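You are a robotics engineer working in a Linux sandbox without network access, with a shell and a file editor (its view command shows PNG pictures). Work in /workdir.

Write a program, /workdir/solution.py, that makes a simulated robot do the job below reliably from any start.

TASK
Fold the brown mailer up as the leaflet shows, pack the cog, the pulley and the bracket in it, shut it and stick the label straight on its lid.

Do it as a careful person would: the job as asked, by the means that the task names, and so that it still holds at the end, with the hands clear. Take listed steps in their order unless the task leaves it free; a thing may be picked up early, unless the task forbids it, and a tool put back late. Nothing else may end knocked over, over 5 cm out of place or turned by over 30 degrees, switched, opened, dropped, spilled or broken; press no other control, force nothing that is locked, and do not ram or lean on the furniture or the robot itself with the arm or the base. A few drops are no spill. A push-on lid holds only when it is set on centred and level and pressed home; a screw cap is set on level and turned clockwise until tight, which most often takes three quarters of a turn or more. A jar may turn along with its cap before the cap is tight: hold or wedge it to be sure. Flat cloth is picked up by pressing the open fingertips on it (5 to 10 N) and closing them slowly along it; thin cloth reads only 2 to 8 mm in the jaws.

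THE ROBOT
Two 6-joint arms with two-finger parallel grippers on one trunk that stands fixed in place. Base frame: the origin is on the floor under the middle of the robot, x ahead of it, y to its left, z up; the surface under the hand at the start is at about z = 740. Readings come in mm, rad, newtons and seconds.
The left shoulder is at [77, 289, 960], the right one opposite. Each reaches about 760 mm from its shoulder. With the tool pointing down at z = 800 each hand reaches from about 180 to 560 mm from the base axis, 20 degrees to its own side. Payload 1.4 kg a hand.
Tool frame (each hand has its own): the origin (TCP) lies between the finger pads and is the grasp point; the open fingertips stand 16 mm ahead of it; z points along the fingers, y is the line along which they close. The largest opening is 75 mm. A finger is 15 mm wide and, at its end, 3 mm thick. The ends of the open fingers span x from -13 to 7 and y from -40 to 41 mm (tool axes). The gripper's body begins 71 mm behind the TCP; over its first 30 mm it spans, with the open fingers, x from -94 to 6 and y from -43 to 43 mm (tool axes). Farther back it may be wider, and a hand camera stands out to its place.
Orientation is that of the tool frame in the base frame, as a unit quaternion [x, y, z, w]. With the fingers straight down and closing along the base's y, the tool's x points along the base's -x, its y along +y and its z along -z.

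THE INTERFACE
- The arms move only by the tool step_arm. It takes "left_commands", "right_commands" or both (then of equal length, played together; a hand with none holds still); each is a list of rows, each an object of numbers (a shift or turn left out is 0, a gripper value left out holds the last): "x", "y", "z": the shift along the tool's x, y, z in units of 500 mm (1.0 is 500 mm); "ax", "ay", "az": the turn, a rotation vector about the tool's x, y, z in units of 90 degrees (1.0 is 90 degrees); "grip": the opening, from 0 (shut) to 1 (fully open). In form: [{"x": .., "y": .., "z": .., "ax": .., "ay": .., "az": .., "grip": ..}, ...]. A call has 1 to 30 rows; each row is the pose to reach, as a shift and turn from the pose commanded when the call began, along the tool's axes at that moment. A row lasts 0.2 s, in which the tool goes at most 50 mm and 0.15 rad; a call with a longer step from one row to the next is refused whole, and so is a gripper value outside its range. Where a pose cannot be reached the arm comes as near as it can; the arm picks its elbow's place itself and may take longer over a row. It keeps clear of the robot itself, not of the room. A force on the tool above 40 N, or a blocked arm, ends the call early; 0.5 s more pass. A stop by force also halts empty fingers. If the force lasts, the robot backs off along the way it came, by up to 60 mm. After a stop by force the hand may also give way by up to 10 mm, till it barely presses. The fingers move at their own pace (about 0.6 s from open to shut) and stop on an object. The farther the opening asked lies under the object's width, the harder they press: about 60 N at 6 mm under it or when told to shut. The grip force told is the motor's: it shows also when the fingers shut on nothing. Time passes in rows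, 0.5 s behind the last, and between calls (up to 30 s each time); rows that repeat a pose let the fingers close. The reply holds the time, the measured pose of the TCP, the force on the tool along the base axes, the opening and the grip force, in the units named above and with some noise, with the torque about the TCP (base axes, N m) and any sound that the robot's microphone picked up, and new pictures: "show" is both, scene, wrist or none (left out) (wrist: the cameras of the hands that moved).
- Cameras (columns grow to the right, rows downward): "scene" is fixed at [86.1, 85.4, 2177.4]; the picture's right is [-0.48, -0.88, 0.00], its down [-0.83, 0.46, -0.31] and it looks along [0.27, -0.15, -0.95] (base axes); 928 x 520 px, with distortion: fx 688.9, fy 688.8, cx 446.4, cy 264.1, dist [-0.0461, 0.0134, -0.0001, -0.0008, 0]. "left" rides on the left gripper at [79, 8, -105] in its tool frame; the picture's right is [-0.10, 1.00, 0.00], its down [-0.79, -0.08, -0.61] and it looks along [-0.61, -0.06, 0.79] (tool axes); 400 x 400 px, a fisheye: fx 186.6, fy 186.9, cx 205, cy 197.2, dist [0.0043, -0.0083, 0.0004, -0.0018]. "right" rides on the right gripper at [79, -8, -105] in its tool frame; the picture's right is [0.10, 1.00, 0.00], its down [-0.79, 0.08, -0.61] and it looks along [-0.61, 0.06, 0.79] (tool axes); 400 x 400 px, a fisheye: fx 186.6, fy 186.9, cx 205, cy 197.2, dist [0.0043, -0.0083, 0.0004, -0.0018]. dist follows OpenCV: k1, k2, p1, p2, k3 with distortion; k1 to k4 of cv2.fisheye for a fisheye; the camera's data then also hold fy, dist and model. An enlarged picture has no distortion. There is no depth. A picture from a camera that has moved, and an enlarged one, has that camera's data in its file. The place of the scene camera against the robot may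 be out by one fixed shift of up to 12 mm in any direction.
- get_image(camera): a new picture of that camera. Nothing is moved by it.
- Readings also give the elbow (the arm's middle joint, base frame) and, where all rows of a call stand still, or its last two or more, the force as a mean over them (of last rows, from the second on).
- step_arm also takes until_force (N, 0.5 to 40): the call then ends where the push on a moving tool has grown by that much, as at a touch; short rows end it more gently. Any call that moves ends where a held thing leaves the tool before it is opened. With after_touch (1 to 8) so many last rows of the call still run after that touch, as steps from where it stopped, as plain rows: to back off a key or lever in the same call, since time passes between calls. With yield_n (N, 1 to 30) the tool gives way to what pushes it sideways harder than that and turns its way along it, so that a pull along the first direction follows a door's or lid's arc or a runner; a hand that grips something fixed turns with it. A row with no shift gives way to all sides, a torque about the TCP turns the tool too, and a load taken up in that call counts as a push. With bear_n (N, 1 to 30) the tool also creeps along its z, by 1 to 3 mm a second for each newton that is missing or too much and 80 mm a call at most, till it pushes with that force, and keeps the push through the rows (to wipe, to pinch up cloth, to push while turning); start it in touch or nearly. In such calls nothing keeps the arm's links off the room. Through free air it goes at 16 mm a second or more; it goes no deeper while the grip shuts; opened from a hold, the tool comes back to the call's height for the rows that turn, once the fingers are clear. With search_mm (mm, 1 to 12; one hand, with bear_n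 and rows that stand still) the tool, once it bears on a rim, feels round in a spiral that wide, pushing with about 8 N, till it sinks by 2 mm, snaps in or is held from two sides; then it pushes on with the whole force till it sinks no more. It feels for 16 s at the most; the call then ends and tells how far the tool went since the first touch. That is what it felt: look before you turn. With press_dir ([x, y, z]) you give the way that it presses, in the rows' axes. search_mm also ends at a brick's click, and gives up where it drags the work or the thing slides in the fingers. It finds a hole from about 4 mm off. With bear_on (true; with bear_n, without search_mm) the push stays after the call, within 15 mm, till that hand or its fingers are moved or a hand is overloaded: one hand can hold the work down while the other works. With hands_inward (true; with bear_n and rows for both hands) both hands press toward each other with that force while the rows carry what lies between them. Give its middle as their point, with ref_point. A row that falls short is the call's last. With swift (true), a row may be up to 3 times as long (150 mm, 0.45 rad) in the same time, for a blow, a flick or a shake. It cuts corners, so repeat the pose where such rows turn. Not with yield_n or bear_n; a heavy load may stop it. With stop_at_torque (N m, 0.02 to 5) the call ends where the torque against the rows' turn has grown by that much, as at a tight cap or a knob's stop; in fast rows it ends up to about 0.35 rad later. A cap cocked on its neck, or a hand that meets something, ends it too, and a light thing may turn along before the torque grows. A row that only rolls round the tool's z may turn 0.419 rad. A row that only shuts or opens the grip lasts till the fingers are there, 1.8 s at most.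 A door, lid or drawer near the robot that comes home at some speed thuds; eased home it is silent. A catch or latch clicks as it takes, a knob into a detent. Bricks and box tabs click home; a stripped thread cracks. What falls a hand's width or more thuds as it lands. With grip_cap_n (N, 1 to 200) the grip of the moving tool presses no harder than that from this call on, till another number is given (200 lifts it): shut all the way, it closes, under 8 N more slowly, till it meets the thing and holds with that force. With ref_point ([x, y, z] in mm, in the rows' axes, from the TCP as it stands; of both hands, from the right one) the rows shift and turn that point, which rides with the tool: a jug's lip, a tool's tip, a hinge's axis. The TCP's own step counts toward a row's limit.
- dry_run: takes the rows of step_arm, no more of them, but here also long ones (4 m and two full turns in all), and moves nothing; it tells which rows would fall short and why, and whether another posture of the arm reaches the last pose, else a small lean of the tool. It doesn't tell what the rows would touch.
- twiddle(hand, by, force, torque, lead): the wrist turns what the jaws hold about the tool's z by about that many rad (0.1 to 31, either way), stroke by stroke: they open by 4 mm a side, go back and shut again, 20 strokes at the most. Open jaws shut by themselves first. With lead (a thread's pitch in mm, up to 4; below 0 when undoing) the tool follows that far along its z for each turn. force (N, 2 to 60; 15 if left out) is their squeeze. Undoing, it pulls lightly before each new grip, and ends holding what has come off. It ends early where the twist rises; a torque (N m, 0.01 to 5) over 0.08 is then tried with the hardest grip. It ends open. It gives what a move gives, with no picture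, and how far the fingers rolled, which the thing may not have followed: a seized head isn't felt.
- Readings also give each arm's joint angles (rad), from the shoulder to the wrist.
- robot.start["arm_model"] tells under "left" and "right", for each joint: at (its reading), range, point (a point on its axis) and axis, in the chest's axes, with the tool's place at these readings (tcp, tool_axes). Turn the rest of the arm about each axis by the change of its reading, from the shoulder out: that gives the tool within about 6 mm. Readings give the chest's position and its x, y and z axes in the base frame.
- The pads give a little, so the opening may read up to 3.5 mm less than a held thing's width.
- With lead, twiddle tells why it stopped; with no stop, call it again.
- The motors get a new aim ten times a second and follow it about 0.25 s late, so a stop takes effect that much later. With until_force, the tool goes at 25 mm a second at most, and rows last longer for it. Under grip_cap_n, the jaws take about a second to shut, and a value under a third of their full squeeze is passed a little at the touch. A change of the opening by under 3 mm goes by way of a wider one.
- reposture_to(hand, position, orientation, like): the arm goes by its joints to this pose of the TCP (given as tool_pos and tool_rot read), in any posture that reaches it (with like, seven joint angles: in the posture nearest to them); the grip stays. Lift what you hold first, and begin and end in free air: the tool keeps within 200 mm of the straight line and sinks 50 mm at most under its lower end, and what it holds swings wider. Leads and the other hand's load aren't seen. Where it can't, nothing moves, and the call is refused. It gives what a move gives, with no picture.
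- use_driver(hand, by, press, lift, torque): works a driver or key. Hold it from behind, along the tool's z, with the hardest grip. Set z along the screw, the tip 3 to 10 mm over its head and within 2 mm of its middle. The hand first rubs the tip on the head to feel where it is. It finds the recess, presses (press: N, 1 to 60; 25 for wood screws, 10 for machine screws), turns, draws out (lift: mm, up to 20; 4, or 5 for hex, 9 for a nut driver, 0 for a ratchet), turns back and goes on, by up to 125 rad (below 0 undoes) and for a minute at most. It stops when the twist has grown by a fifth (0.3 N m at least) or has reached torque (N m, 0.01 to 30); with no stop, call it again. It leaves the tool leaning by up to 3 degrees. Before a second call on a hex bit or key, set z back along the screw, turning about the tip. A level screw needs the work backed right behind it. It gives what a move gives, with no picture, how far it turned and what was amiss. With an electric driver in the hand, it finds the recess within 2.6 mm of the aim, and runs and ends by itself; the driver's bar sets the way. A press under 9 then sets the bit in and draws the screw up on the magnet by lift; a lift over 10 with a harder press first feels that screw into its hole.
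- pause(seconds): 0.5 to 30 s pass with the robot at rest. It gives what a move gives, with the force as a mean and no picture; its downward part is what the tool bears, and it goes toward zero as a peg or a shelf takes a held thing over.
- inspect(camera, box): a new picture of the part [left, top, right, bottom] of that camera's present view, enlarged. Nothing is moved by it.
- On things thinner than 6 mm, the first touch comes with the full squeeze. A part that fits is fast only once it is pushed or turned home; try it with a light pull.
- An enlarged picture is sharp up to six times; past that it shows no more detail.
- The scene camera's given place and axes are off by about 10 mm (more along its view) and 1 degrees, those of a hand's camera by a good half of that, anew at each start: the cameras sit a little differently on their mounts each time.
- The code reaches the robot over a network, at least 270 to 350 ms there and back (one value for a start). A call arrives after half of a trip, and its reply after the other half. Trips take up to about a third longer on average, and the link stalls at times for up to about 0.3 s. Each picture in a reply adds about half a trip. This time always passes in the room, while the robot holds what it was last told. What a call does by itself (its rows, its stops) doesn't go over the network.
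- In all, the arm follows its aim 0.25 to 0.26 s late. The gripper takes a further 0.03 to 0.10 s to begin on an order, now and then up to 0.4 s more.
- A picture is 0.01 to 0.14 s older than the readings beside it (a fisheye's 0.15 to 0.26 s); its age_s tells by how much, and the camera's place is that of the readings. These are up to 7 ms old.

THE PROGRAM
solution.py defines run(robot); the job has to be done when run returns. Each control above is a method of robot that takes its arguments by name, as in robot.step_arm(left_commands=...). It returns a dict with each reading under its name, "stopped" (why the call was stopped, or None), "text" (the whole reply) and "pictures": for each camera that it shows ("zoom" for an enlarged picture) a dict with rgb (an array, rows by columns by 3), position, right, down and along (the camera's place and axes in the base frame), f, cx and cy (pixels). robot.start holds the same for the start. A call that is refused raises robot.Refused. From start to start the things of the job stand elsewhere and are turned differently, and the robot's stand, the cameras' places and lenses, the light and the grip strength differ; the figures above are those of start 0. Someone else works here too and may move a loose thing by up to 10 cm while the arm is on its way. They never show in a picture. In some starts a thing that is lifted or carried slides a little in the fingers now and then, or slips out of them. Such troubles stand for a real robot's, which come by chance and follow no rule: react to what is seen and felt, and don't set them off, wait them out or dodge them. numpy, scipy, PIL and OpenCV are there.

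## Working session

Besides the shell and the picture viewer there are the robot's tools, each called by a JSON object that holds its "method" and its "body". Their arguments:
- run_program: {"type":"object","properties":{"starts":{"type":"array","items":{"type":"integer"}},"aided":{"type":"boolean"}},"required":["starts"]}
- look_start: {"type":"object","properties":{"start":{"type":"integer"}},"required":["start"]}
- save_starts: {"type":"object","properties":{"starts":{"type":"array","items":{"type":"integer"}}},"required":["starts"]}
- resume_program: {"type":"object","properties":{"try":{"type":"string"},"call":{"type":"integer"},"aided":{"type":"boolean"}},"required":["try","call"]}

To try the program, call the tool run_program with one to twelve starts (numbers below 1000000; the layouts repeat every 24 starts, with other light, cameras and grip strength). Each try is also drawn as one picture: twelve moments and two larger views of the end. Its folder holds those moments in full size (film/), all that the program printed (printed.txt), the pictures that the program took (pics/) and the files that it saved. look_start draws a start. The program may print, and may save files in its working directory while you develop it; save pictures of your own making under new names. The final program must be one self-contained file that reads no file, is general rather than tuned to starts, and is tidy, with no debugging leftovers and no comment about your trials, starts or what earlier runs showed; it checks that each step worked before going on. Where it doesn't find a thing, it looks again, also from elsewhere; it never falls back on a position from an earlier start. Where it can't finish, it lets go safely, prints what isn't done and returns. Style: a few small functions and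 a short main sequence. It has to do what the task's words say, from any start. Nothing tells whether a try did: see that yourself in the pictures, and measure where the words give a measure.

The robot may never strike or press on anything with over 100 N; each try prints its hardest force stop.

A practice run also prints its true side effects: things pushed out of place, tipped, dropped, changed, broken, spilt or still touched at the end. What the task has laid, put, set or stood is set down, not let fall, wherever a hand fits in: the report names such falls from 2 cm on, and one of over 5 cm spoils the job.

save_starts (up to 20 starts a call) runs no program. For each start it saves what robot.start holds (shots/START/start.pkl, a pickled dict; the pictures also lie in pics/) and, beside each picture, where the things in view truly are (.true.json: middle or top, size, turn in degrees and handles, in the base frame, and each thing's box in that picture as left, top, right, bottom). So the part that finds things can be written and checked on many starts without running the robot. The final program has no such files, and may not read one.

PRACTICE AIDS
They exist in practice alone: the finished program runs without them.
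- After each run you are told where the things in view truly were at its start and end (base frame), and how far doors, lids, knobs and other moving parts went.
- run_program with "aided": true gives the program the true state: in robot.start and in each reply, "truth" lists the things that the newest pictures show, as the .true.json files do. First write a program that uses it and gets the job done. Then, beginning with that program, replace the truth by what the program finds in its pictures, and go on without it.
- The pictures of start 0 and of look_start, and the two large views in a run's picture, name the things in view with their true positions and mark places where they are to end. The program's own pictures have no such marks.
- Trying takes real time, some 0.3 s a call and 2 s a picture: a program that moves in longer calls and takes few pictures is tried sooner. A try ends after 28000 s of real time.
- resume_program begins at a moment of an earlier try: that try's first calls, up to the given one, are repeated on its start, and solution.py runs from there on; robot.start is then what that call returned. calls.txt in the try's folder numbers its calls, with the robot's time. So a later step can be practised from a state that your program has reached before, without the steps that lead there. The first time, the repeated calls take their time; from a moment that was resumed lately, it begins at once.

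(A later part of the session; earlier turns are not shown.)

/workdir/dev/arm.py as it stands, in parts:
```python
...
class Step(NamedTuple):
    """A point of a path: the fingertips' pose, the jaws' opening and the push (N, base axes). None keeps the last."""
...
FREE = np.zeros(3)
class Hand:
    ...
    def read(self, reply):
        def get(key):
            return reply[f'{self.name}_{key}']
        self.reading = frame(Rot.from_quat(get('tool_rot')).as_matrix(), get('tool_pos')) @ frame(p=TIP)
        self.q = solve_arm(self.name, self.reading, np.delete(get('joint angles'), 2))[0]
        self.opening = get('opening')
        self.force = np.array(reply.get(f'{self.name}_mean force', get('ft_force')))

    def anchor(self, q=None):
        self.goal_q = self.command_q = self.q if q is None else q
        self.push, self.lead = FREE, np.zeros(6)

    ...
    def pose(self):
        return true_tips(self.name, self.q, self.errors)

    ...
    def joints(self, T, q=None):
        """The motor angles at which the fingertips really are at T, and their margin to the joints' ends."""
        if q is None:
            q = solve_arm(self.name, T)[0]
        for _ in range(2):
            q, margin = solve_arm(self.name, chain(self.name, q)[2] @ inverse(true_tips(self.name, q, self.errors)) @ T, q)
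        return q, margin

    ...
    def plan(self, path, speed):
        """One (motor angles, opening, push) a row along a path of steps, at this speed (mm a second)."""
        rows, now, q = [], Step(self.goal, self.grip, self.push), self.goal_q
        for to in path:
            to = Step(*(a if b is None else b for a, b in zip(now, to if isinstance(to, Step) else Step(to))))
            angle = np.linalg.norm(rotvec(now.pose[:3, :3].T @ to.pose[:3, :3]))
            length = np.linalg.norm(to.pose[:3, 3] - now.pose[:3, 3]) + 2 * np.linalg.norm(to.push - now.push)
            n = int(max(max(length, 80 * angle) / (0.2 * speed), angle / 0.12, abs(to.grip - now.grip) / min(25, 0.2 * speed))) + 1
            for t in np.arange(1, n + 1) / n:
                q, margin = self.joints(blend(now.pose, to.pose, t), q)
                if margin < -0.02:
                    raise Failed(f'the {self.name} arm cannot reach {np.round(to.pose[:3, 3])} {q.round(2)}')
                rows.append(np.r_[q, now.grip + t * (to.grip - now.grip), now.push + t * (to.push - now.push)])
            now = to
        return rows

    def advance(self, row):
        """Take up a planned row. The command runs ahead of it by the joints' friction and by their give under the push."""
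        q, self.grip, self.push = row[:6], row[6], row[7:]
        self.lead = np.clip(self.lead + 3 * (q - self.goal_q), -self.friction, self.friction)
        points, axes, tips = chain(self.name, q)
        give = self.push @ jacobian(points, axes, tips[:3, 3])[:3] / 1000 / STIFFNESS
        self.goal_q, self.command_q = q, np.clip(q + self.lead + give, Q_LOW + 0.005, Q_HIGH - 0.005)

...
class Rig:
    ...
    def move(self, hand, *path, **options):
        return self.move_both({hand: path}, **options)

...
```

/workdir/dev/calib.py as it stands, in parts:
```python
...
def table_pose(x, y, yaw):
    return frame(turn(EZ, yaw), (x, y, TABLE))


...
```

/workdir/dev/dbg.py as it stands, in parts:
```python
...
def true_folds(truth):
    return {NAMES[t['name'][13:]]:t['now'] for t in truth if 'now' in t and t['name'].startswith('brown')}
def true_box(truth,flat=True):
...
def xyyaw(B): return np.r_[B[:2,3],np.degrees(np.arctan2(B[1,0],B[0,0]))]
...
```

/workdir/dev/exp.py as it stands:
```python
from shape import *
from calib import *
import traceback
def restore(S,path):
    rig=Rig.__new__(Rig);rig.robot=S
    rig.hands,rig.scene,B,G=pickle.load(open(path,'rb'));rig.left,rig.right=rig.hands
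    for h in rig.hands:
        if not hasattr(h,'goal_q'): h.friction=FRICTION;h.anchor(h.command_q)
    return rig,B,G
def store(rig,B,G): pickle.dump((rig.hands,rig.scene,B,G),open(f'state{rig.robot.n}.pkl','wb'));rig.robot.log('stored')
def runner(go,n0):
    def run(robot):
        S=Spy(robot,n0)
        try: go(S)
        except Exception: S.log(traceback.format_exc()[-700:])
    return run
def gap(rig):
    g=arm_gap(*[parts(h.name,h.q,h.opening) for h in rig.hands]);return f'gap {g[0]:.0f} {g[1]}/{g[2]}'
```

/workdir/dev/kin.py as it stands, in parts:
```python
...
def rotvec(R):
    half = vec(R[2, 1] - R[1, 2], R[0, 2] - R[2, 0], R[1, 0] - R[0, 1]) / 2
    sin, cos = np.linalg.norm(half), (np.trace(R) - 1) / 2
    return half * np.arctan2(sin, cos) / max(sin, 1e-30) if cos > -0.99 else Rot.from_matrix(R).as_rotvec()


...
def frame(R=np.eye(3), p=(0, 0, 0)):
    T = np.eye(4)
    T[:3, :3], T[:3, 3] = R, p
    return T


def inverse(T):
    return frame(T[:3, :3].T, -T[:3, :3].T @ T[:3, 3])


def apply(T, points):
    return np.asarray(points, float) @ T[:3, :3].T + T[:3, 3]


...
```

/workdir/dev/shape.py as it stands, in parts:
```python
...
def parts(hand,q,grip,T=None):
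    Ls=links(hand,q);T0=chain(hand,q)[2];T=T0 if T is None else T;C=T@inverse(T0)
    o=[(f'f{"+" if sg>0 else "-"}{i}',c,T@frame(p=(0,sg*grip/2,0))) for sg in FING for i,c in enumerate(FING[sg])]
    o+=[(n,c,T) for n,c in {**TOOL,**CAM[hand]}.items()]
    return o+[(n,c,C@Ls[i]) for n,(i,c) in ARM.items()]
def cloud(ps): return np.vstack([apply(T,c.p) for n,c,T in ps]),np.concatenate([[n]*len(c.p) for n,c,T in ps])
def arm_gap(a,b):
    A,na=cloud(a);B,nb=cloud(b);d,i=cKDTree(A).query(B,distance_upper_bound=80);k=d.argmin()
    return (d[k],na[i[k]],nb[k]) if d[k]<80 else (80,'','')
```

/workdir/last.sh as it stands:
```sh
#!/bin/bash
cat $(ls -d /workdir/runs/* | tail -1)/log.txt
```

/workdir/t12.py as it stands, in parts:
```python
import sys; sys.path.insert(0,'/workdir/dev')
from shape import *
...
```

{"method": "resume_program", "body": {"try": "011_start14", "call": 301, "aided": true}}

```text
start 14: the program ran to its end; ended at 293 s after 29 calls; force stops 0; side effects: post box is still touched; post box front is still touched; picture: runs/014_start14/film.png
truly, at the start (base frame, mm): brown mailer middle [342.0, 29.0, 741.0], turned -108.0 degrees; cog middle [511.0, 156.0, 748.0], turned -55.0 degrees; brown mailer inside top [346.0, 28.0, 743.0], turned -108.0 degrees; pulley middle [432.0, 298.0, 748.0], turned 138.0 degrees; bracket middle [541.0, 264.0, 748.0], turned -125.0 degrees; label middle [510.0, -414.0, 815.0], turned -96.0 degrees; brown mailer right outer wall middle [302.0, -92.0, 741.0], turned to -0.0 degrees (shut 90.0, open 0.0); brown mailer right wall top middle [290.0, -127.0, 741.0], turned to -0.0 degrees (shut 90.0, open 0.0); brown mailer right inner wall middle [279.0, -162.0, 741.0], turned to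 -0.0 degrees (shut 90.0, open 0.0); brown mailer right back ear middle [387.0, -104.0, 741.0], turned to 0.0 degrees (shut 90.0, open 0.0); brown mailer right front ear middle [227.0, -51.0, 741.0], turned to -0.0 degrees (shut 90.0, open 0.0); brown mailer back wall middle [424.0, 2.0, 741.0], turned to -0.0 degrees (shut 90.0, open 0.0); brown mailer right lid wing middle [469.0, -126.0, 741.0], turned to 0.0 degrees (shut 90.0, open 0.0); brown mailer front wall middle [262.0, 56.0, 741.0], turned to 0.0 degrees (shut 90.0, open 0.0); brown mailer lid middle [503.0, -24.0, 741.0], turned to -0.0 degrees (shut 90.0, open 0.0); brown mailer left back ear middle [458.0, 110.0, 741.0], turned to 0.0 degrees (shut 90.0, open 0.0)
truly, at the end (base frame, mm): brown mailer middle [377.0, -11.0, 741.0], turned -103.0 degrees; cog middle [511.0, 156.0, 748.0], turned -55.0 degrees; brown mailer inside top [380.0, -12.0, 743.0], turned -103.0 degrees; pulley middle [432.0, 298.0, 748.0], turned 138.0 degrees; bracket middle [541.0, 264.0, 748.0], turned -125.0 degrees; label middle [510.0, -414.0, 815.0], turned -96.0 degrees; brown mailer front wall middle [293.0, 7.0, 741.0], turned to 0.0 degrees (shut 90.0, open 0.0); brown mailer left outer wall middle [405.0, 113.0, 742.0], turned to 0.1 degrees (shut 90.0, open 0.0); brown mailer left back ear middle [483.0, 80.0, 742.0], turned to 0.1 degrees (shut 90.0, open 0.0); brown mailer right front ear middle [270.0, -103.0, 742.0], turned to 0.0 degrees (shut 90.0, open 0.0); brown mailer left wall top middle [413.0, 150.0, 742.0], turned to 0.1 degrees (shut 90.0, open 0.0); brown mailer back wall middle [460.0, -30.0, 741.0], turned to 0.0 degrees (shut 90.0, open 0.0); brown mailer left front ear middle [319.0, 117.0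, 742.0], turned to 0.0 degrees (shut 90.0, open 0.0); brown mailer left inner wall middle [421.0, 185.0, 742.0], turned to 0.0 degrees (shut 90.0, open 0.0); brown mailer right outer wall middle [348.0, -136.0, 742.0], turned to 0.0 degrees (shut 90.0, open 0.0); brown mailer left lid wing middle [565.0, 56.0, 742.0], turned to 0.1 degrees (shut 90.0, open 0.0)
truly, parts that move: brown mailer right outer wall turns from 90 (shut) to 0 (open) degrees: -0 at the start, -0 to -0 on the way, 0 at the end; brown mailer right wall top turns from 90 (shut) to 0 (open) degrees: -0 at the start, -0 to 0.2 on the way, 0.2 at the end; brown mailer right inner wall turns from 90 (shut) to 0 (open) degrees: -0 at the start, -0 to 0.1 on the way, 0.1 at the end; brown mailer right back ear turns from 90 (shut) to 0 (open) degrees: 0 at the start, 0 to 0.1 on the way, 0.1 at the end; brown mailer right front ear turns from 90 (shut) to 0 (open) degrees: -0 at the start, -0 to -0 on the way, 0 at the end; brown mailer back wall turns from 90 (shut) to 0 (open) degrees: -0 at the start, -0 to -0 on the way, 0 at the end; brown mailer right lid wing turns from 90 (shut) to 0 (open) degrees: 0 at the start, 0 to 0 on the way, 0 at the end; brown mailer front wall turns from 90 (shut) to 0 (open) degrees: 0 at the start, 0 to 3.2 on the way, 0 at the end
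```

```bash
cd /workdir; ./last.sh
```

```text
#307 dragL goal [-110.    0.    3.] is [-118.  -16.    1.] F [-1.  -2.5  6.8] gap 80  box[375, -10, 741] -103 t0 
#307 dragR goal [110.   0.   3.] is [108. -21.   2.] F [-1.3 -2.4  5.3] gap 80  box[375, -10, 741] -103 t0 
#309 [ 382.51   -9.46 -102.75]
#311 L goal [-70.  20.   3.] is [-72.  16.  -1.] F [ 0.3 -0.5 25.7] gap 80  box[376, -11, 741] -103 t0 
#314 stored
#315 push goal [  30. -119.    0.] is [  31. -117.   -0.] F [ 2.  -5.2  0.8] gap 1 f box[376, -11, 741] -103 t0 
#316 a5 goal [  30. -119.    6.] is [  31. -117.    4.] F [ 0.1 -2.7 -1.9] gap 1 f box[376, -11, 741] -103 t0 front=3
#317 a10 goal [  30. -118.   12.] is [  31. -112.   11.] F [ 0.9 -3.5 -2.1] gap 1 f box[376, -11, 741] -103 t0 
#318 right hand OOR: row 2 (row 2: the arm would meet the other arm; short by 5.0 mm and 0.0 rad)
#318 a20 goal [  32. -112.   15.] is [  32. -112.   15.] F [ 0.1 -2.1 -2.3] gap 1 f box[376, -11, 741] -103 t0 
#320 free goal [  30. -140.   16.] is [  24. -124.   22.] F [ 1.1  0.8 -0.3] gap 10  box[376, -11, 741] -103 t0 
#323 right hand OOR: row 1 (row 1: the arm would meet the other arm; short by 15.0 mm and 0.052 rad)
#323 push goal [  28. -111.    8.] is [  28. -111.    8.] F [ 1.9 -5.   2. ] gap 1 b box[376, -11, 741] -103 t0 
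#324 right hand OOR: row 1 (row 1: the arm would meet the other arm; short by 5.0 mm and 0.017 rad)
#324 a5 goal [  28. -111.    8.] is [  28. -111.    8.] F [ 2.  -4.3  1.5] gap 1 b box[376, -11, 741] -103 t0 
#325 right hand OOR: row 1 (row 1: the arm would meet the other arm; short by 8.0 mm and 0.035 rad)
#325 a10 goal [  28. -111.    8.] is [  28. -111.    8.] F [ 2.  -4.3  0.9] gap 1 b box[376, -11, 741] -103 t0 
#326 right hand OOR: row 1 (row 1: the arm would meet the other arm; short by 12.0 mm and 0.017 rad)
#326 a20 goal [  28. -111.    8.] is [  28. -111.    8.] F [ 2.4 -3.9  2.2] gap 1 b box[376, -11, 741] -103 t0 
#328 free goal [  30. -140.   16.] is [  25. -126.   12.] F [0.3 0.2 1. ] gap 9 f box[377, -11, 741] -103 t0 
#330 stored
```

```bash
cd /workdir; cat >> dev/exp.py <<'E'
def body_gap(ps):
    A,n=cloud([p for p in ps if p[0] not in('upper','elbow')]);d=np.maximum(A[:,0]-162,A[:,2]-860);k=d.argmin();return d[k],n[k]
def table_gap(ps):
    A,n=cloud([p for p in ps if p[0][:3] not in('upp','elb','f+0','f-0')]);d=A[:,2]-TABLE;k=d.argmin();return d[k],n[k]
class Dry(Rig):
    """offline: follows goals exactly, reports clearances"""
    def move_both(self,paths,speed=150,**o):
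        import inspect
        fr=[f for f in inspect.stack() if 'exp.py' not in f.filename and 'arm.py' not in f.filename][0]
        plans={h:h.plan(p,max(speed,100)) for h,p in paths.items()};n=max(map(len,plans.values()))
        g=(99,);b=(99,);t=(99,);m=9
        for i in range(n):
            for h,p in plans.items(): h.advance(p[((i+1)*len(p)-1)//n]);h.q=h.goal_q;h.opening=h.grip;m=min(m,(h.command_q-Q_LOW).min(),(Q_HIGH-h.command_q).min())
            if i%2 and i<n-1: continue
            ps=[parts(h.name,h.q,h.grip) for h in self.hands];pc=[parts(h.name,h.command_q,h.grip) for h in self.hands]
            g=min(g,arm_gap(*ps),arm_gap(*pc)+('cmd',));b=min(b,*map(body_gap,pc));t=min(t,*[table_gap(parts(h.name,h.q,h.grip,h.goal)) for h in self.hands])
        w=[f'{k} {v[0]:.0f} {" ".join(v[1:])}' for k,v,l in (('arms',g,14),('body',b,8),('table',t,3)) if v[0]<l]+([f'margin {m:.2f}'] if m<.08 else [])
        if w: print(f'{fr.function}:{fr.lineno}',w)
        return True
    def jump(self,h,T):
        q,m=h.joints(T);assert m>0,'jump unreachable';h.q=q;h.anchor(q)
    def wait(self,s=0): pass
    def scene_view(self,p=None): pass
    def hand_view(self,h): pass
class DrySpy:
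    n=0;dry=True;truth=[]
    def log(s,*a): pass
    def state(s): return ''
class Lab:
    def __init__(s,S,path):
        s.S=S;s.rig,s.B,s.G=restore(S,path);s.dry=isinstance(S,DrySpy);s.folds={}
        if s.dry: s.rig.__class__=Dry
    def P(s,p,z=-EZ,x=-EY,o=(0,0,0)): return s.B@frame(aim(z,x),p)@frame(p=-np.array(o,float))
    def F(s,*f): return s.B[:3,:3]@vec(*f)
    def rep(s,tag,h,o=(0,0,0)):
        I=inverse(s.B);f=lambda v:' '.join(f'{x:.0f}' for x in v)
        s.S.log(tag,'goal',f(apply(I@h.goal,o)),'| is',f(apply(I@h.pose,o)),'| F',' '.join(f'{x:.1f}' for x in h.force@s.B[:3,:3]),'|',s.S.state())
    def look(s,c=(0,0,0),r=130):
        if s.dry: return
        v=s.rig.scene_view(apply(s.B,vec(*c)+r*np.array([(-1,-1,0),(1,1,0),(-1,1,0),(1,-1,0)])))
        s.B=s.G@true_box(s.S.truth,False);s.folds.update(true_folds(s.S.truth));return v
    def store(s):
        if not s.dry: store(s.rig,s.B,s.G)
E
cat > dry.sh <<'E'
#!/bin/bash
cd /workdir; python -c "
import solution as s
s.go(s.DrySpy())" 2>&1 | tail -${1:-25}
E
chmod +x dry.sh
cat > solution.py <<'E'
import sys; sys.path.insert(0,'/workdir/dev')
from exp import *
def go(S):
    lab=Lab(S,'/workdir/runs/011_start14/state.pkl');rig=lab.rig;L,R=rig.hands;P,F,rep=lab.P,lab.F,lab.rep
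    rig.move(L,P((-80,35,40)));rig.move(R,P((150,-60,100),x=EX))
    lab.look()
    zl=(.3,0,-1);zr=(-.3,0,-1)
    rig.move_both({L:[Step(P((-110,0,40),zl),0),P((-110,0,3),zl,)],R:[Step(P((110,0,40),zr),0),P((110,0,3),zr)]})
    rig.move_both({h:[Step(push=F(0,0,-6))] for h in (L,R)})
    lab.B=table_pose(400,-20,-100)
    rig.move_both({L:[Step(P((-110,0,3),zl),push=F(1,2.5,-6))],R:[Step(P((110,0,3),zr),push=F(1,2.5,-6))]},speed=50);rep('dragL',L);rep('dragR',R)
    rig.move_both({L:[Step(push=FREE),P((-110,0,60),zl)],R:[Step(push=FREE),P((110,0,60),zr)]})
    lab.look();S.log(xyyaw(lab.B))
    zl=(.7,0,-1)
    rig.move(L,Step(P((-70,20,30),zl,-EX),50),P((-70,20,6),zl,-EX));rig.move(L,Step(push=F(0,0,-26)),speed=60);rep('L',L)
    o=vec(0,37.5,0)
    def front(a,r,tilt=10,z=0,o=o):
        a=np.radians(a);t=np.radians(tilt)
        return P((40,-51.5-r*np.cos(a),r*np.sin(a)+z),(-.3,np.sin(t),-np.cos(t)),EX,o+(-5,0,0))
    rig.move(R,Step(front(30,100),75))
    rig.move(R,front(10,80),front(0,76));rig.move(R,front(0,68,z=0));lab.store()
    for f in (4,7):
        rig.move(R,Step(push=F(0,f,0)),speed=40);rep('push',R,o)
        for a in (5,10,20):
            rig.move(R,Step(front(a,68),push=F(0,f*np.cos(np.radians(a)),-f*np.sin(np.radians(a))*.7)),speed=40);rep(f'a{a}',R,o)
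        rig.move(R,Step(push=FREE),front(30,90),front(10,90));lab.look();rep('free',R,o)
        if lab.folds.get('front',0)>4: break
        rig.move(R,front(10,80),front(0,76));rig.move(R,front(0,68,z=0))
    lab.store()
run=runner(go,301)
E
time ./dry.sh
```

```text
go:5 ['table -9 f+1']
go:25 ['arms 12 f-3 f-2']
go:25 ['arms 13 f-3 f-2']
go:26 ['arms 13 f-3 f-2']
go:25 ['arms 12 f-3 f-2']
go:25 ['arms 13 f-3 f-2']
go:26 ['arms 13 f-3 f-2']
real	0m2.827s
user	0m2.478s
sys	0m0.180s
```

```bash
cd /workdir; sed -i 's/P((-70,20,30),zl,-EX),50),P((-70,20,6)/P((-80,20,30),zl,-EX),50),P((-80,20,6)/' solution.py; ./dry.sh
```

```text
go:5 ['table -9 f+1']
```

{"method": "resume_program", "body": {"try": "011_start14", "call": 301, "aided": true}}

```text
start 14: the program ran to its end; ended at 293 s after 29 calls; force stops 0; side effects: post box is still touched; picture: runs/015_start14/film.png
truly, at the start (base frame, mm): brown mailer middle [342.0, 29.0, 741.0], turned -108.0 degrees; cog middle [511.0, 156.0, 748.0], turned -55.0 degrees; brown mailer inside top [346.0, 28.0, 743.0], turned -108.0 degrees; pulley middle [432.0, 298.0, 748.0], turned 138.0 degrees; bracket middle [541.0, 264.0, 748.0], turned -125.0 degrees; label middle [510.0, -414.0, 815.0], turned -96.0 degrees; brown mailer right outer wall middle [302.0, -92.0, 741.0], turned to -0.0 degrees (shut 90.0, open 0.0); brown mailer right wall top middle [290.0, -127.0, 741.0], turned to -0.0 degrees (shut 90.0, open 0.0); brown mailer right inner wall middle [279.0, -162.0, 741.0], turned to -0.0 degrees (shut 90.0, open 0.0); brown mailer right back ear middle [387.0, -104.0, 741.0], turned to 0.0 degrees (shut 90.0, open 0.0); brown mailer right front ear middle [227.0, -51.0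, 741.0], turned to -0.0 degrees (shut 90.0, open 0.0); brown mailer back wall middle [424.0, 2.0, 741.0], turned to -0.0 degrees (shut 90.0, open 0.0); brown mailer right lid wing middle [469.0, -126.0, 741.0], turned to 0.0 degrees (shut 90.0, open 0.0); brown mailer front wall middle [262.0, 56.0, 741.0], turned to 0.0 degrees (shut 90.0, open 0.0); brown mailer lid middle [503.0, -24.0, 741.0], turned to -0.0 degrees (shut 90.0, open 0.0); brown mailer left back ear middle [458.0, 110.0, 741.0], turned to 0.0 degrees (shut 90.0, open 0.0)
truly, at the end (base frame, mm): brown mailer middle [397.0, -22.0, 741.0], turned -99.0 degrees; cog middle [511.0, 156.0, 748.0], turned -55.0 degrees; brown mailer inside top [401.0, -23.0, 743.0], turned -99.0 degrees; pulley middle [432.0, 298.0, 748.0], turned 138.0 degrees; bracket middle [541.0, 264.0, 748.0], turned -125.0 degrees; label middle [510.0, -414.0, 815.0], turned -96.0 degrees; brown mailer left outer wall middle [416.0, 104.0, 742.0], turned to 0.9 degrees (shut 90.0, open 0.0); brown mailer front wall middle [312.0, -10.0, 742.0], turned to -0.0 degrees (shut 90.0, open 0.0); brown mailer right front ear middle [297.0, -121.0, 742.0], turned to 0.0 degrees (shut 90.0, open 0.0); brown mailer left back ear middle [497.0, 76.0, 742.0], turned to 1.2 degrees (shut 90.0, open 0.0); brown mailer left wall top middle [421.0, 141.0, 743.0], turned to 0.0 degrees (shut 90.0, open 0.0); brown mailer left front ear middle [330.0, 102.0, 742.0], turned to 0.3 degrees (shut 90.0, open 0.0); brown mailer back wall middle [481.0, -35.0, 741.0], turned to 0.1 degrees (shut 90.0, open 0.0); brown mailer left inner wall middle [427.0, 177.0, 743.0], turned to 0.0 degrees (shut 90.0, open 0.0); brown mailer right outer wall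 middle [378.0, -148.0, 742.0], turned to 0.1 degrees (shut 90.0, open 0.0); brown mailer right wall top middle [372.0, -185.0, 742.0], turned to 0.1 degrees (shut 90.0, open 0.0)
truly, parts that move: brown mailer right outer wall turns from 90 (shut) to 0 (open) degrees: -0 at the start, -0 to 0.1 on the way, 0.1 at the end; brown mailer right wall top turns from 90 (shut) to 0 (open) degrees: -0 at the start, -0 to 0.1 on the way, 0.1 at the end; brown mailer right inner wall turns from 90 (shut) to 0 (open) degrees: -0 at the start, -0 to -0 on the way, 0 at the end; brown mailer right back ear turns from 90 (shut) to 0 (open) degrees: 0 at the start, 0 to 0.1 on the way, 0.1 at the end; brown mailer right front ear turns from 90 (shut) to 0 (open) degrees: -0 at the start, -0 to -0 on the way, 0 at the end; brown mailer back wall turns from 90 (shut) to 0 (open) degrees: -0 at the start, -0 to 0.1 on the way, 0.1 at the end; brown mailer right lid wing turns from 90 (shut) to 0 (open) degrees: 0 at the start, 0 to 0 on the way, 0 at the end; brown mailer front wall turns from 90 (shut) to 0 (open) degrees: 0 at the start, -0.1 to 6.4 on the way, -0 at the end
```

```bash
cd /workdir; ./last.sh
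```

```text
#307 dragL goal -110 0 3 | is -113 1 1 | F -0.9 -2.7 6.7 | box[389, -17, 741] -103 t0 
#307 dragR goal 110 0 3 | is 113 -4 1 | F 0.1 -5.1 8.9 | box[389, -17, 741] -103 t0 
#309 [ 395.51  -16.22 -102.65]
#311 L goal -80 20 6 | is -85 16 -0 | F -0.3 -4.3 26.1 | box[389, -18, 742] -103 t0 
#314 stored
#315 push goal 45 -119 -1 | is 47 -112 2 | F 1.9 -2.5 0.1 | box[393, -20, 742] -101 t0 
#316 a5 goal 45 -119 5 | is 42 -103 7 | F -0.2 0.4 -1.2 | box[393, -20, 742] -100 t0 
#317 a10 goal 45 -118 10 | is 39 -98 15 | F 0.6 0.0 -0.8 | box[393, -20, 742] -100 t0 
#318 a20 goal 45 -115 22 | is 40 -95 25 | F 0.1 0.3 -1.2 | box[393, -20, 742] -100 t0 
#320 free goal 37 -146 14 | is 38 -146 14 | F -1.1 2.0 0.8 | box[393, -20, 741] -100 t0 
#323 push goal 45 -119 -1 | is 46 -115 1 | F 3.0 -6.9 2.6 | box[395, -21, 741] -100 t0 
#324 a5 goal 45 -119 5 | is 48 -113 4 | F -0.8 -4.3 -1.2 | box[396, -22, 742] -99 t0 front=3
#325 a10 goal 45 -118 10 | is 48 -112 9 | F 0.1 -3.6 -2.5 | box[396, -22, 742] -99 t0 front=6
#326 a20 goal 45 -115 22 | is 41 -85 28 | F -0.5 0.7 -1.8 | box[397, -23, 741] -98 t0 LBE=1 LO=1 LW=1
#328 free goal 39 -145 14 | is 40 -145 13 | F 0.3 -1.2 1.2 | box[397, -22, 741] -98 t0 LBE=1 LO=1 LW=1
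#330 stored
```

```bash
cd /workdir; cat > solution.py <<'E'
import sys; sys.path.insert(0,'/workdir/dev')
from exp import *
def go(S):
    lab=Lab(S,'/workdir/runs/015_start14/state330.pkl');rig=lab.rig;L,R=rig.hands;P,F,rep=lab.P,lab.F,lab.rep
    rig.move(L,Step(push=FREE),P((-80,35,60),(.5,0,-1)));rig.move(R,P((150,-60,100),x=EX));lab.look()
    zl=(.5,0,-1)
    rig.move(L,Step(P((-50,0,30),zl),0),P((-50,0,3),zl));rig.move(L,Step(push=F(0,0,-22)),speed=60);rep('L',L)
    o=vec(0,37.5,0)
    def side(a,r,tilt=10,o=o):
        a=np.radians(a);t=np.radians(tilt)
        return P((93.2+r*np.cos(a),0,r*np.sin(a)),(-np.sin(t),0,-np.cos(t)),-EY,o)
    rig.move(R,Step(side(20,160),75));lab.look((150,0,0),90)
    rig.move(R,side(0,150));rig.move(R,side(0,142),Step(push=F(-4,0,0)),speed=40);rep('push',R,o)
    for a in (3,6,10,15,20,25):
        rig.move(R,Step(side(a,142),push=F(-4*np.cos(np.radians(a)),0,-3*np.sin(np.radians(a)))),speed=40);rig.wait();rep(f'a{a}',R,o)
    rig.move(R,Step(push=FREE),side(25,160),side(10,160));lab.look((150,0,0),90);rep('free',R,o)
    lab.store()
run=runner(go,330)
E
./dry.sh
```

```text
(no output)
```

{"method": "resume_program", "body": {"try": "015_start14", "call": 330, "aided": true}}

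```text
start 14: the program ran to its end; ended at 293 s after 1 calls; force stops 0; side effects: post box is still touched; picture: runs/016_start14/film.png
truly, at the start (base frame, mm): brown mailer middle [342.0, 29.0, 741.0], turned -108.0 degrees; cog middle [511.0, 156.0, 748.0], turned -55.0 degrees; brown mailer inside top [346.0, 28.0, 743.0], turned -108.0 degrees; pulley middle [432.0, 298.0, 748.0], turned 138.0 degrees; bracket middle [541.0, 264.0, 748.0], turned -125.0 degrees; label middle [510.0, -414.0, 815.0], turned -96.0 degrees; brown mailer right outer wall middle [302.0, -92.0, 741.0], turned to -0.0 degrees (shut 90.0, open 0.0); brown mailer right wall top middle [290.0, -127.0, 741.0], turned to -0.0 degrees (shut 90.0, open 0.0); brown mailer right inner wall middle [279.0, -162.0, 741.0], turned to -0.0 degrees (shut 90.0, open 0.0); brown mailer right back ear middle [387.0, -104.0, 741.0], turned to 0.0 degrees (shut 90.0, open 0.0); brown mailer right front ear middle [227.0, -51.0, 741.0], turned to -0.0 degrees (shut 90.0, open 0.0); brown mailer back wall middle [424.0, 2.0, 741.0], turned to -0.0 degrees (shut 90.0, open 0.0); brown mailer right lid wing middle [469.0, -126.0, 741.0], turned to 0.0 degrees (shut 90.0, open 0.0); brown mailer front wall middle [262.0, 56.0, 741.0], turned to 0.0 degrees (shut 90.0, open 0.0); brown mailer lid middle [503.0, -24.0, 741.0], turned to -0.0 degrees (shut 90.0, open 0.0); brown mailer left back ear middle [458.0, 110.0, 741.0], turned to 0.0 degrees (shut 90.0, open 0.0)
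truly, at the end (base frame, mm): brown mailer middle [397.0, -22.0, 741.0], turned -99.0 degrees; cog middle [511.0, 156.0, 748.0], turned -55.0 degrees; brown mailer inside top [401.0, -23.0, 743.0], turned -99.0 degrees; pulley middle [432.0, 298.0, 748.0], turned 138.0 degrees; bracket middle [541.0, 264.0, 748.0], turned -125.0 degrees; label middle [510.0, -414.0, 815.0], turned -96.0 degrees; brown mailer left outer wall middle [416.0, 104.0, 742.0], turned to 0.9 degrees (shut 90.0, open 0.0); brown mailer front wall middle [312.0, -10.0, 742.0], turned to -0.0 degrees (shut 90.0, open 0.0); brown mailer right front ear middle [297.0, -121.0, 742.0], turned to 0.0 degrees (shut 90.0, open 0.0); brown mailer left back ear middle [497.0, 76.0, 742.0], turned to 1.2 degrees (shut 90.0, open 0.0); brown mailer left wall top middle [421.0, 141.0, 743.0], turned to 0.0 degrees (shut 90.0, open 0.0); brown mailer left front ear middle [331.0, 102.0, 742.0], turned to 0.3 degrees (shut 90.0, open 0.0); brown mailer back wall middle [481.0, -35.0, 741.0], turned to 0.1 degrees (shut 90.0, open 0.0); brown mailer left inner wall middle [427.0, 177.0, 743.0], turned to 0.0 degrees (shut 90.0, open 0.0); brown mailer right outer wall middle [378.0, -148.0, 742.0], turned to 0.1 degrees (shut 90.0, open 0.0); brown mailer right wall top middle [372.0, -185.0, 742.0], turned to 0.1 degrees (shut 90.0, open 0.0)
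truly, parts that move: brown mailer right outer wall turns from 90 (shut) to 0 (open) degrees: -0 at the start, -0 to 0.1 on the way, 0.1 at the end; brown mailer right wall top turns from 90 (shut) to 0 (open) degrees: -0 at the start, -0 to 0.1 on the way, 0.1 at the end; brown mailer right inner wall turns from 90 (shut) to 0 (open) degrees: -0 at the start, -0 to -0 on the way, 0 at the end; brown mailer right back ear turns from 90 (shut) to 0 (open) degrees: 0 at the start, 0 to 0.1 on the way, 0.1 at the end; brown mailer right front ear turns from 90 (shut) to 0 (open) degrees: -0 at the start, -0 to -0 on the way, 0 at the end; brown mailer back wall turns from 90 (shut) to 0 (open) degrees: -0 at the start, -0 to 0.1 on the way, 0.1 at the end; brown mailer right lid wing turns from 90 (shut) to 0 (open) degrees: 0 at the start, 0 to 0 on the way, 0 at the end; brown mailer front wall turns from 90 (shut) to 0 (open) degrees: 0 at the start, -0.1 to 6.4 on the way, -0 at the end
```

```bash
cd /workdir; ./last.sh
```

```text
#330 ^^^^^^^^^^^^^^^^^^^^^^^^^
  File "/workdir/dev/arm.py", line 142, in move
    return self.move_both({hand: path}, **options)
           ~~~~~~~~~~~~~~^^^^^^^^^^^^^^^^^^^^^^^^^
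  File "/workdir/dev/arm.py", line 151, in move_both
    reply = self.take(self.robot.step_arm(**rows, **options))
                      ~~~~~~~~~~~~~~~~~~~^^^^^^^^^^^^^^^^^^^
  File "/workdir/dev/dbg.py", line 38, in call
    r=getattr(s._r,name)(**kw); s.n+=1; s.last=r
           ~~~~~~~~~~~~^^
Refused: row 1 steps farther than a row can; nothing moved
```

```bash
cd /workdir; python - <<'E'
s=open('dev/arm.py').read()
a=s.index("            angle = np.linalg.norm(rotvec(now.pose");b=s.index("            for t in np.arange(1, n + 1) / n:")
s=s[:a]+'''            strain = np.linalg.norm(to.push - now.push)
            angle = np.linalg.norm(rotvec(now.pose[:3, :3].T @ to.pose[:3, :3])) + 0.025 * strain
            length = np.linalg.norm(to.pose[:3, 3] - now.pose[:3, 3]) + 2 * strain
            n = int(max(max(length, 80 * angle) / (0.2 * speed), angle / 0.12, abs(to.grip - now.grip) / min(25, 0.2 * speed))) + 1
'''+s[b:]
open('dev/arm.py','w').write(s)
E
./dry.sh
```

```text
(no output)
```

{"method": "resume_program", "body": {"try": "015_start14", "call": 330, "aided": true}}

```text
start 14: the program ran to its end; ended at 328 s after 23 calls; force stops 0; side effects: post box is still touched; picture: runs/017_start14/film.png
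truly, at the start (base frame, mm): brown mailer middle [342.0, 29.0, 741.0], turned -108.0 degrees; cog middle [511.0, 156.0, 748.0], turned -55.0 degrees; brown mailer inside top [346.0, 28.0, 743.0], turned -108.0 degrees; pulley middle [432.0, 298.0, 748.0], turned 138.0 degrees; bracket middle [541.0, 264.0, 748.0], turned -125.0 degrees; label middle [510.0, -414.0, 815.0], turned -96.0 degrees; brown mailer right outer wall middle [302.0, -92.0, 741.0], turned to -0.0 degrees (shut 90.0, open 0.0); brown mailer right wall top middle [290.0, -127.0, 741.0], turned to -0.0 degrees (shut 90.0, open 0.0); brown mailer right inner wall middle [279.0, -162.0, 741.0], turned to -0.0 degrees (shut 90.0, open 0.0); brown mailer right back ear middle [387.0, -104.0, 741.0], turned to 0.0 degrees (shut 90.0, open 0.0); brown mailer right front ear middle [227.0, -51.0, 741.0], turned to -0.0 degrees (shut 90.0, open 0.0); brown mailer back wall middle [424.0, 2.0, 741.0], turned to -0.0 degrees (shut 90.0, open 0.0); brown mailer right lid wing middle [469.0, -126.0, 741.0], turned to 0.0 degrees (shut 90.0, open 0.0); brown mailer front wall middle [262.0, 56.0, 741.0], turned to 0.0 degrees (shut 90.0, open 0.0); brown mailer lid middle [503.0, -24.0, 741.0], turned to -0.0 degrees (shut 90.0, open 0.0); brown mailer left back ear middle [458.0, 110.0, 741.0], turned to 0.0 degrees (shut 90.0, open 0.0)
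truly, at the end (base frame, mm): brown mailer middle [396.0, -22.0, 741.0], turned -99.0 degrees; cog middle [511.0, 156.0, 748.0], turned -55.0 degrees; brown mailer inside top [400.0, -23.0, 743.0], turned -99.0 degrees; pulley middle [432.0, 298.0, 748.0], turned 138.0 degrees; bracket middle [541.0, 264.0, 748.0], turned -125.0 degrees; label middle [510.0, -414.0, 815.0], turned -96.0 degrees; brown mailer left outer wall middle [416.0, 104.0, 742.0], turned to 0.7 degrees (shut 90.0, open 0.0); brown mailer right inner wall middle [365.0, -221.0, 742.0], turned to -0.0 degrees (shut 90.0, open 0.0); brown mailer left back ear middle [497.0, 76.0, 742.0], turned to 1.1 degrees (shut 90.0, open 0.0); brown mailer left front ear middle [331.0, 102.0, 742.0], turned to 0.3 degrees (shut 90.0, open 0.0); brown mailer front wall middle [312.0, -9.0, 741.0], turned to 0.0 degrees (shut 90.0, open 0.0); brown mailer back wall middle [481.0, -35.0, 741.0], turned to 0.0 degrees (shut 90.0, open 0.0); brown mailer left wall top middle [422.0, 141.0, 742.0], turned to 0.0 degrees (shut 90.0, open 0.0); brown mailer right wall top middle [371.0, -185.0, 742.0], turned to 0.1 degrees (shut 90.0, open 0.0); brown mailer left inner wall middle [427.0, 177.0, 743.0], turned to 0.0 degrees (shut 90.0, open 0.0); brown mailer right outer wall middle [377.0, -148.0, 741.0], turned to -0.0 degrees (shut 90.0, open 0.0)
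truly, parts that move: brown mailer right outer wall turns from 90 (shut) to 0 (open) degrees: -0 at the start, -0 to 0.1 on the way, -0 at the end; brown mailer right wall top turns from 90 (shut) to 0 (open) degrees: -0 at the start, -0 to 0.1 on the way, 0.1 at the end; brown mailer right inner wall turns from 90 (shut) to 0 (open) degrees: -0 at the start, -0 to -0 on the way, -0 at the end; brown mailer right back ear turns from 90 (shut) to 0 (open) degrees: 0 at the start, 0 to 0 on the way, 0 at the end; brown mailer right front ear turns from 90 (shut) to 0 (open) degrees: -0 at the start, -0 to -0 on the way, 0 at the end; brown mailer back wall turns from 90 (shut) to 0 (open) degrees: -0 at the start, -0 to 0.1 on the way, 0 at the end; brown mailer right lid wing turns from 90 (shut) to 0 (open) degrees: 0 at the start, 0 to 0 on the way, 0 at the end; brown mailer front wall turns from 90 (shut) to 0 (open) degrees: 0 at the start, 0 to 0 on the way, 0 at the end
```

```bash
cd /workdir; ./last.sh
```

```text
#335 L goal -50 -0 3 | is -52 -0 -2 | F -0.1 -0.3 23.6 | box[396, -22, 741] -99 t0 LBE=1 LO=1
#339 push goal 235 -0 -0 | is 241 -0 10 | F 7.8 1.6 9.2 | box[396, -22, 741] -99 t0 LBE=1 LO=1
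#341 a3 goal 235 0 7 | is 231 -2 13 | F 2.6 0.2 2.2 | box[396, -22, 741] -99 t0 LBE=1 LO=1
#343 a6 goal 234 0 15 | is 219 -1 20 | F 0.3 0.2 -0.5 | box[396, -22, 741] -99 t0 LBE=1 LO=1
#345 a10 goal 233 0 25 | is 218 1 29 | F 0.2 -0.4 -0.6 | box[396, -22, 741] -99 t0 LBE=1 LO=1
#347 a15 goal 230 0 37 | is 216 1 40 | F 0.1 0.0 -0.3 | box[396, -22, 741] -99 t0 LBE=1 LO=1
#349 a20 goal 227 0 49 | is 211 2 53 | F -0.0 0.2 -0.2 | box[396, -22, 741] -99 t0 LBE=1 LO=1
#351 a25 goal 222 0 60 | is 206 1 63 | F 0.1 -0.3 -0.8 | box[396, -22, 741] -99 t0 LBE=1 LO=1
#353 free goal 251 -0 28 | is 249 -1 27 | F -0.9 -0.5 0.6 | box[396, -22, 741] -99 t0 LBE=1 LO=1
#353 stored
```

```bash
cd /workdir; python - <<'E'
s=open('dev/exp.py').read()
s=s.replace("""not in('upp','elb','f+0','f-0')]);d=A[:,2]-TABLE;""","""not in('upp','elb')]);d=A[:,2]-TABLE+5*np.isin(n,('f+0','f-0'));""")
open('dev/exp.py','w').write(s)
E
sed -i 's/o=vec(0,37.5,0)/o=vec(0,-37.5,0)/; s/015_start14\/state330/017_start14\/state353/; s/runner(go,330)/runner(go,353)/' solution.py; ./dry.sh
```

```text
(no output)
```

{"method": "resume_program", "body": {"try": "017_start14", "call": 353, "aided": true}}

```text
start 14: the program ran to its end; ended at 362 s after 23 calls; force stops 0; side effects: post box is still touched; picture: runs/018_start14/film.png
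truly, at the start (base frame, mm): brown mailer middle [342.0, 29.0, 741.0], turned -108.0 degrees; cog middle [511.0, 156.0, 748.0], turned -55.0 degrees; brown mailer inside top [346.0, 28.0, 743.0], turned -108.0 degrees; pulley middle [432.0, 298.0, 748.0], turned 138.0 degrees; bracket middle [541.0, 264.0, 748.0], turned -125.0 degrees; label middle [510.0, -414.0, 815.0], turned -96.0 degrees; brown mailer right outer wall middle [302.0, -92.0, 741.0], turned to -0.0 degrees (shut 90.0, open 0.0); brown mailer right wall top middle [290.0, -127.0, 741.0], turned to -0.0 degrees (shut 90.0, open 0.0); brown mailer right inner wall middle [279.0, -162.0, 741.0], turned to -0.0 degrees (shut 90.0, open 0.0); brown mailer right back ear middle [387.0, -104.0, 741.0], turned to 0.0 degrees (shut 90.0, open 0.0); brown mailer right front ear middle [227.0, -51.0, 741.0], turned to -0.0 degrees (shut 90.0, open 0.0); brown mailer back wall middle [424.0, 2.0, 741.0], turned to -0.0 degrees (shut 90.0, open 0.0); brown mailer right lid wing middle [469.0, -126.0, 741.0], turned to 0.0 degrees (shut 90.0, open 0.0); brown mailer front wall middle [262.0, 56.0, 741.0], turned to 0.0 degrees (shut 90.0, open 0.0); brown mailer lid middle [503.0, -24.0, 741.0], turned to -0.0 degrees (shut 90.0, open 0.0); brown mailer left back ear middle [458.0, 110.0, 741.0], turned to 0.0 degrees (shut 90.0, open 0.0)
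truly, at the end (base frame, mm): brown mailer middle [396.0, -22.0, 741.0], turned -99.0 degrees; cog middle [511.0, 156.0, 748.0], turned -55.0 degrees; brown mailer inside top [400.0, -23.0, 743.0], turned -99.0 degrees; pulley middle [432.0, 298.0, 748.0], turned 138.0 degrees; bracket middle [541.0, 264.0, 748.0], turned -125.0 degrees; label middle [510.0, -414.0, 815.0], turned -96.0 degrees; brown mailer right inner wall middle [365.0, -221.0, 742.0], turned to -0.2 degrees (shut 90.0, open 0.0); brown mailer left outer wall middle [416.0, 104.0, 742.0], turned to 0.5 degrees (shut 90.0, open 0.0); brown mailer right wall top middle [371.0, -185.0, 742.0], turned to -0.2 degrees (shut 90.0, open 0.0); brown mailer left back ear middle [497.0, 76.0, 742.0], turned to 1.1 degrees (shut 90.0, open 0.0); brown mailer right outer wall middle [377.0, -148.0, 742.0], turned to 0.3 degrees (shut 90.0, open 0.0); brown mailer left front ear middle [331.0, 102.0, 742.0], turned to 0.3 degrees (shut 90.0, open 0.0); brown mailer back wall middle [481.0, -35.0, 741.0], turned to 0.0 degrees (shut 90.0, open 0.0); brown mailer front wall middle [312.0, -9.0, 742.0], turned to 0.0 degrees (shut 90.0, open 0.0); brown mailer left wall top middle [422.0, 141.0, 742.0], turned to 0.0 degrees (shut 90.0, open 0.0); brown mailer right front ear middle [296.0, -121.0, 742.0], turned to 0.0 degrees (shut 90.0, open 0.0)
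truly, parts that move: brown mailer right outer wall turns from 90 (shut) to 0 (open) degrees: -0 at the start, -0 to 4.2 on the way, 0.3 at the end; brown mailer right wall top turns from 90 (shut) to 0 (open) degrees: -0 at the start, -0.2 to 6.1 on the way, -0.2 at the end; brown mailer right inner wall turns from 90 (shut) to 0 (open) degrees: -0 at the start, -0.2 to 5.8 on the way, -0.2 at the end; brown mailer right back ear turns from 90 (shut) to 0 (open) degrees: 0 at the start, 0 to 0.1 on the way, 0.1 at the end; brown mailer right front ear turns from 90 (shut) to 0 (open) degrees: -0 at the start, -0 to -0 on the way, 0 at the end; brown mailer back wall turns from 90 (shut) to 0 (open) degrees: -0 at the start, -0 to 0.1 on the way, 0 at the end; brown mailer right lid wing turns from 90 (shut) to 0 (open) degrees: 0 at the start, 0 to 0 on the way, 0 at the end; brown mailer front wall turns from 90 (shut) to 0 (open) degrees: 0 at the start, 0 to 0 on the way, 0 at the end
```

```bash
cd /workdir; ./last.sh
```

```text
#358 L goal -50 -0 3 | is -53 0 -2 | F -0.6 -0.5 22.3 | box[396, -22, 741] -99 t0 LBE=1 LO=1
#362 push goal 235 0 -0 | is 234 0 -1 | F 6.7 -3.2 3.2 | box[396, -22, 741] -99 t0 LBE=1 LO=1
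#364 a3 goal 235 0 7 | is 234 0 8 | F 4.2 0.7 -0.4 | box[396, -22, 741] -99 t0 LBE=1 LO=1 RI=1 RO=2 RT=1
#366 a6 goal 234 0 15 | is 234 0 15 | F 4.0 -0.3 0.1 | box[396, -22, 741] -99 t0 LBE=1 LO=1 RI=3 RO=2 RT=4
#368 a10 goal 233 0 25 | is 232 0 25 | F 4.1 -0.3 0.1 | box[396, -22, 741] -99 t0 LBE=1 LO=1 RI=6 RO=4 RT=6
#370 a15 goal 230 0 37 | is 216 -0 37 | F 0.3 -0.2 -0.2 | box[396, -22, 741] -99 t0 LBE=1
#372 a20 goal 227 0 49 | is 212 5 49 | F 0.3 -0.0 -0.3 | box[396, -22, 741] -99 t0 LBE=1
#374 a25 goal 222 0 60 | is 206 4 60 | F 0.2 -0.1 -0.6 | box[396, -22, 741] -99 t0 LBE=1
#376 free goal 251 -0 28 | is 251 -1 27 | F -0.9 0.8 0.8 | box[396, -22, 741] -99 t0 LBE=1
#376 stored
```

```bash
cd /workdir; cat > solution.py <<'E'
import sys; sys.path.insert(0,'/workdir/dev')
from exp import *
def go(S):
    lab=Lab(S,'/workdir/runs/018_start14/state376.pkl');rig=lab.rig;L,R=rig.hands;P,F,rep=lab.P,lab.F,lab.rep
    o=vec(0,-37.5,0)
    def side(a,r,tilt=10,o=o):
        a=np.radians(a);t=np.radians(tilt)
        return P((93.2+r*np.cos(a),0,r*np.sin(a)),(-np.sin(t),0,-np.cos(t)),-EY,o)
    rig.move(R,side(0,150,20));rig.move(R,side(0,142,20),Step(push=F(-4,0,0)),speed=40);rep('push',R,o)
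    for a,t in ((3,25),(4,35),(5,45),(6,55),(6,62)):
        rig.move(R,side(a,142,t),speed=40);rep(f'a{a} t{t}',R,o)
    rig.move(R,Step(side(6,122,62),push=FREE));rep('free',R,o)
    rig.move(R,side(12,110,62));rep('up',R,o)
    if lab.dry or true_folds(S.truth)['right outer']>3:
        lab.store()
        for top in (20,35,50,65):
            rig.move(R,*[side(a,115,62) for a in range(10,top+1,5)],speed=60);rig.wait();rep(f'top {top}',R,o)
            if top==50: rig.wait(10);rep('held',R,o)
            for a in (top-10,top-20,4):
                rig.move(R,side(max(a,4),115,62),speed=60);rig.wait();rep(f' back {a}',R,o)
        rig.wait(30);S.log(S.state())
    lab.store()
run=runner(go,376)
E
./dry.sh
```

```text
(no output)
```

{"method": "resume_program", "body": {"try": "018_start14", "call": 376, "aided": true}}

```text
start 14: the program ran to its end; ended at 373 s after 9 calls; force stops 0; side effects: post box is still touched; picture: runs/019_start14/film.png
truly, at the start (base frame, mm): brown mailer middle [342.0, 29.0, 741.0], turned -108.0 degrees; cog middle [511.0, 156.0, 748.0], turned -55.0 degrees; brown mailer inside top [346.0, 28.0, 743.0], turned -108.0 degrees; pulley middle [432.0, 298.0, 748.0], turned 138.0 degrees; bracket middle [541.0, 264.0, 748.0], turned -125.0 degrees; label middle [510.0, -414.0, 815.0], turned -96.0 degrees; brown mailer right outer wall middle [302.0, -92.0, 741.0], turned to -0.0 degrees (shut 90.0, open 0.0); brown mailer right wall top middle [290.0, -127.0, 741.0], turned to -0.0 degrees (shut 90.0, open 0.0); brown mailer right inner wall middle [279.0, -162.0, 741.0], turned to -0.0 degrees (shut 90.0, open 0.0); brown mailer right back ear middle [387.0, -104.0, 741.0], turned to 0.0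 degrees (shut 90.0, open 0.0); brown mailer right front ear middle [227.0, -51.0, 741.0], turned to -0.0 degrees (shut 90.0, open 0.0); brown mailer back wall middle [424.0, 2.0, 741.0], turned to -0.0 degrees (shut 90.0, open 0.0); brown mailer right lid wing middle [469.0, -126.0, 741.0], turned to 0.0 degrees (shut 90.0, open 0.0); brown mailer front wall middle [262.0, 56.0, 741.0], turned to 0.0 degrees (shut 90.0, open 0.0); brown mailer lid middle [503.0, -24.0, 741.0], turned to -0.0 degrees (shut 90.0, open 0.0); brown mailer left back ear middle [458.0, 110.0, 741.0], turned to 0.0 degrees (shut 90.0, open 0.0)
truly, at the end (base frame, mm): brown mailer middle [396.0, -22.0, 741.0], turned -99.0 degrees; cog middle [511.0, 156.0, 748.0], turned -55.0 degrees; brown mailer inside top [400.0, -23.0, 743.0], turned -99.0 degrees; pulley middle [432.0, 298.0, 748.0], turned 138.0 degrees; bracket middle [541.0, 264.0, 748.0], turned -125.0 degrees; label middle [510.0, -414.0, 815.0], turned -96.0 degrees; brown mailer right inner wall middle [366.0, -221.0, 742.0], turned to 0.0 degrees (shut 90.0, open 0.0); brown mailer right wall top middle [371.0, -185.0, 742.0], turned to 0.1 degrees (shut 90.0, open 0.0); brown mailer left outer wall middle [416.0, 104.0, 742.0], turned to 0.5 degrees (shut 90.0, open 0.0); brown mailer right outer wall middle [377.0, -148.0, 742.0], turned to 0.3 degrees (shut 90.0, open 0.0); brown mailer left back ear middle [497.0, 76.0, 742.0], turned to 1.1 degrees (shut 90.0, open 0.0); brown mailer left front ear middle [331.0, 102.0, 742.0], turned to 0.3 degrees (shut 90.0, open 0.0); brown mailer back wall middle [481.0, -35.0, 741.0], turned to 0.0 degrees (shut 90.0, open 0.0); brown mailer front wall middle [312.0, -9.0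, 742.0], turned to 0.0 degrees (shut 90.0, open 0.0); brown mailer left wall top middle [422.0, 141.0, 742.0], turned to 0.0 degrees (shut 90.0, open 0.0); brown mailer right back ear middle [462.0, -146.0, 742.0], turned to 0.1 degrees (shut 90.0, open 0.0)
truly, parts that move: brown mailer right outer wall turns from 90 (shut) to 0 (open) degrees: -0 at the start, -0 to 4.2 on the way, 0.3 at the end; brown mailer right wall top turns from 90 (shut) to 0 (open) degrees: -0 at the start, -0.2 to 6.1 on the way, 0.1 at the end; brown mailer right inner wall turns from 90 (shut) to 0 (open) degrees: -0 at the start, -0.2 to 5.8 on the way, 0 at the end; brown mailer right back ear turns from 90 (shut) to 0 (open) degrees: 0 at the start, 0 to 0.1 on the way, 0.1 at the end; brown mailer right front ear turns from 90 (shut) to 0 (open) degrees: -0 at the start, -0 to -0 on the way, 0 at the end; brown mailer back wall turns from 90 (shut) to 0 (open) degrees: -0 at the start, -0 to -0 on the way, 0 at the end; brown mailer right lid wing turns from 90 (shut) to 0 (open) degrees: 0 at the start, 0 to 0 on the way, 0 at the end; brown mailer front wall turns from 90 (shut) to 0 (open) degrees: 0 at the start, 0 to 0 on the way, 0 at the end
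```

```bash
cd /workdir; ./last.sh | sed 's/box.*t0//'
```

```text
#378 push goal 235 -0 -0 | is 234 1 1 | F 3.8 -0.5 0.6 |  LBE=1
#379 a3 t25 goal 235 -0 7 | is 221 -0 11 | F -1.2 2.9 -1.7 |  LBE=1
#380 a4 t35 goal 235 -0 10 | is 220 -3 14 | F -0.1 1.6 -0.3 |  LBE=1
#381 a5 t45 goal 235 -0 12 | is 224 -3 17 | F -0.3 -1.1 0.9 |  LBE=1
#382 a6 t55 goal 234 -0 15 | is 224 -4 20 | F -0.9 -1.8 1.9 |  LBE=1
#383 a6 t62 goal 234 0 15 | is 226 -3 20 | F -1.3 -1.4 0.8 |  LBE=1
#384 free goal 215 -0 13 | is 213 -1 13 | F 0.8 1.5 -0.6 |  LBE=1
#385 up goal 201 -0 23 | is 200 -0 23 | F 0.4 0.2 -1.1 |  LBE=1
#385 stored
```

```bash
cd /workdir; cat > solution.py <<'E'
import sys; sys.path.insert(0,'/workdir/dev')
from exp import *
def go(S):
    lab=Lab(S,'/workdir/runs/018_start14/state376.pkl');rig=lab.rig;L,R=rig.hands;P,F,rep=lab.P,lab.F,lab.rep
    o=vec(0,-37.5,0)
    def side(a,r,tilt=10,o=o,c=93.2):
        a=np.radians(a);t=np.radians(tilt)
        return P((c+r*np.cos(a),0,r*np.sin(a)),(-np.sin(t),0,-np.cos(t)),-EY,o)
    rig.move(R,side(0,150,6));rig.move(R,Step(push=F(0,0,-2)),side(0,142,6),speed=40);rig.move_both({R:[Step(push=F(-9,0,-2))],L:[Step(push=F(4,0,-24))]},speed=40);rep('push',R,o)
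    for a in (5,10,15,20,25,30,40,50,60):
        b=np.radians(max(0,a-10))
        rig.move(R,Step(side(a,71,6,c=164.5),push=F(-9*np.cos(b),0,-9*np.sin(b))),speed=40);rig.wait();rep(f'a{a}',R,o)
    rig.move(R,Step(push=FREE),side(50,90,6,c=164.5),side(20,100,6,c=164.5));rep('free',R,o)
    for t in (1,5,30):
        rig.wait(t);S.log(S.state())
    lab.store()
run=runner(go,376)
E
./dry.sh
```

```text
(no output)
```

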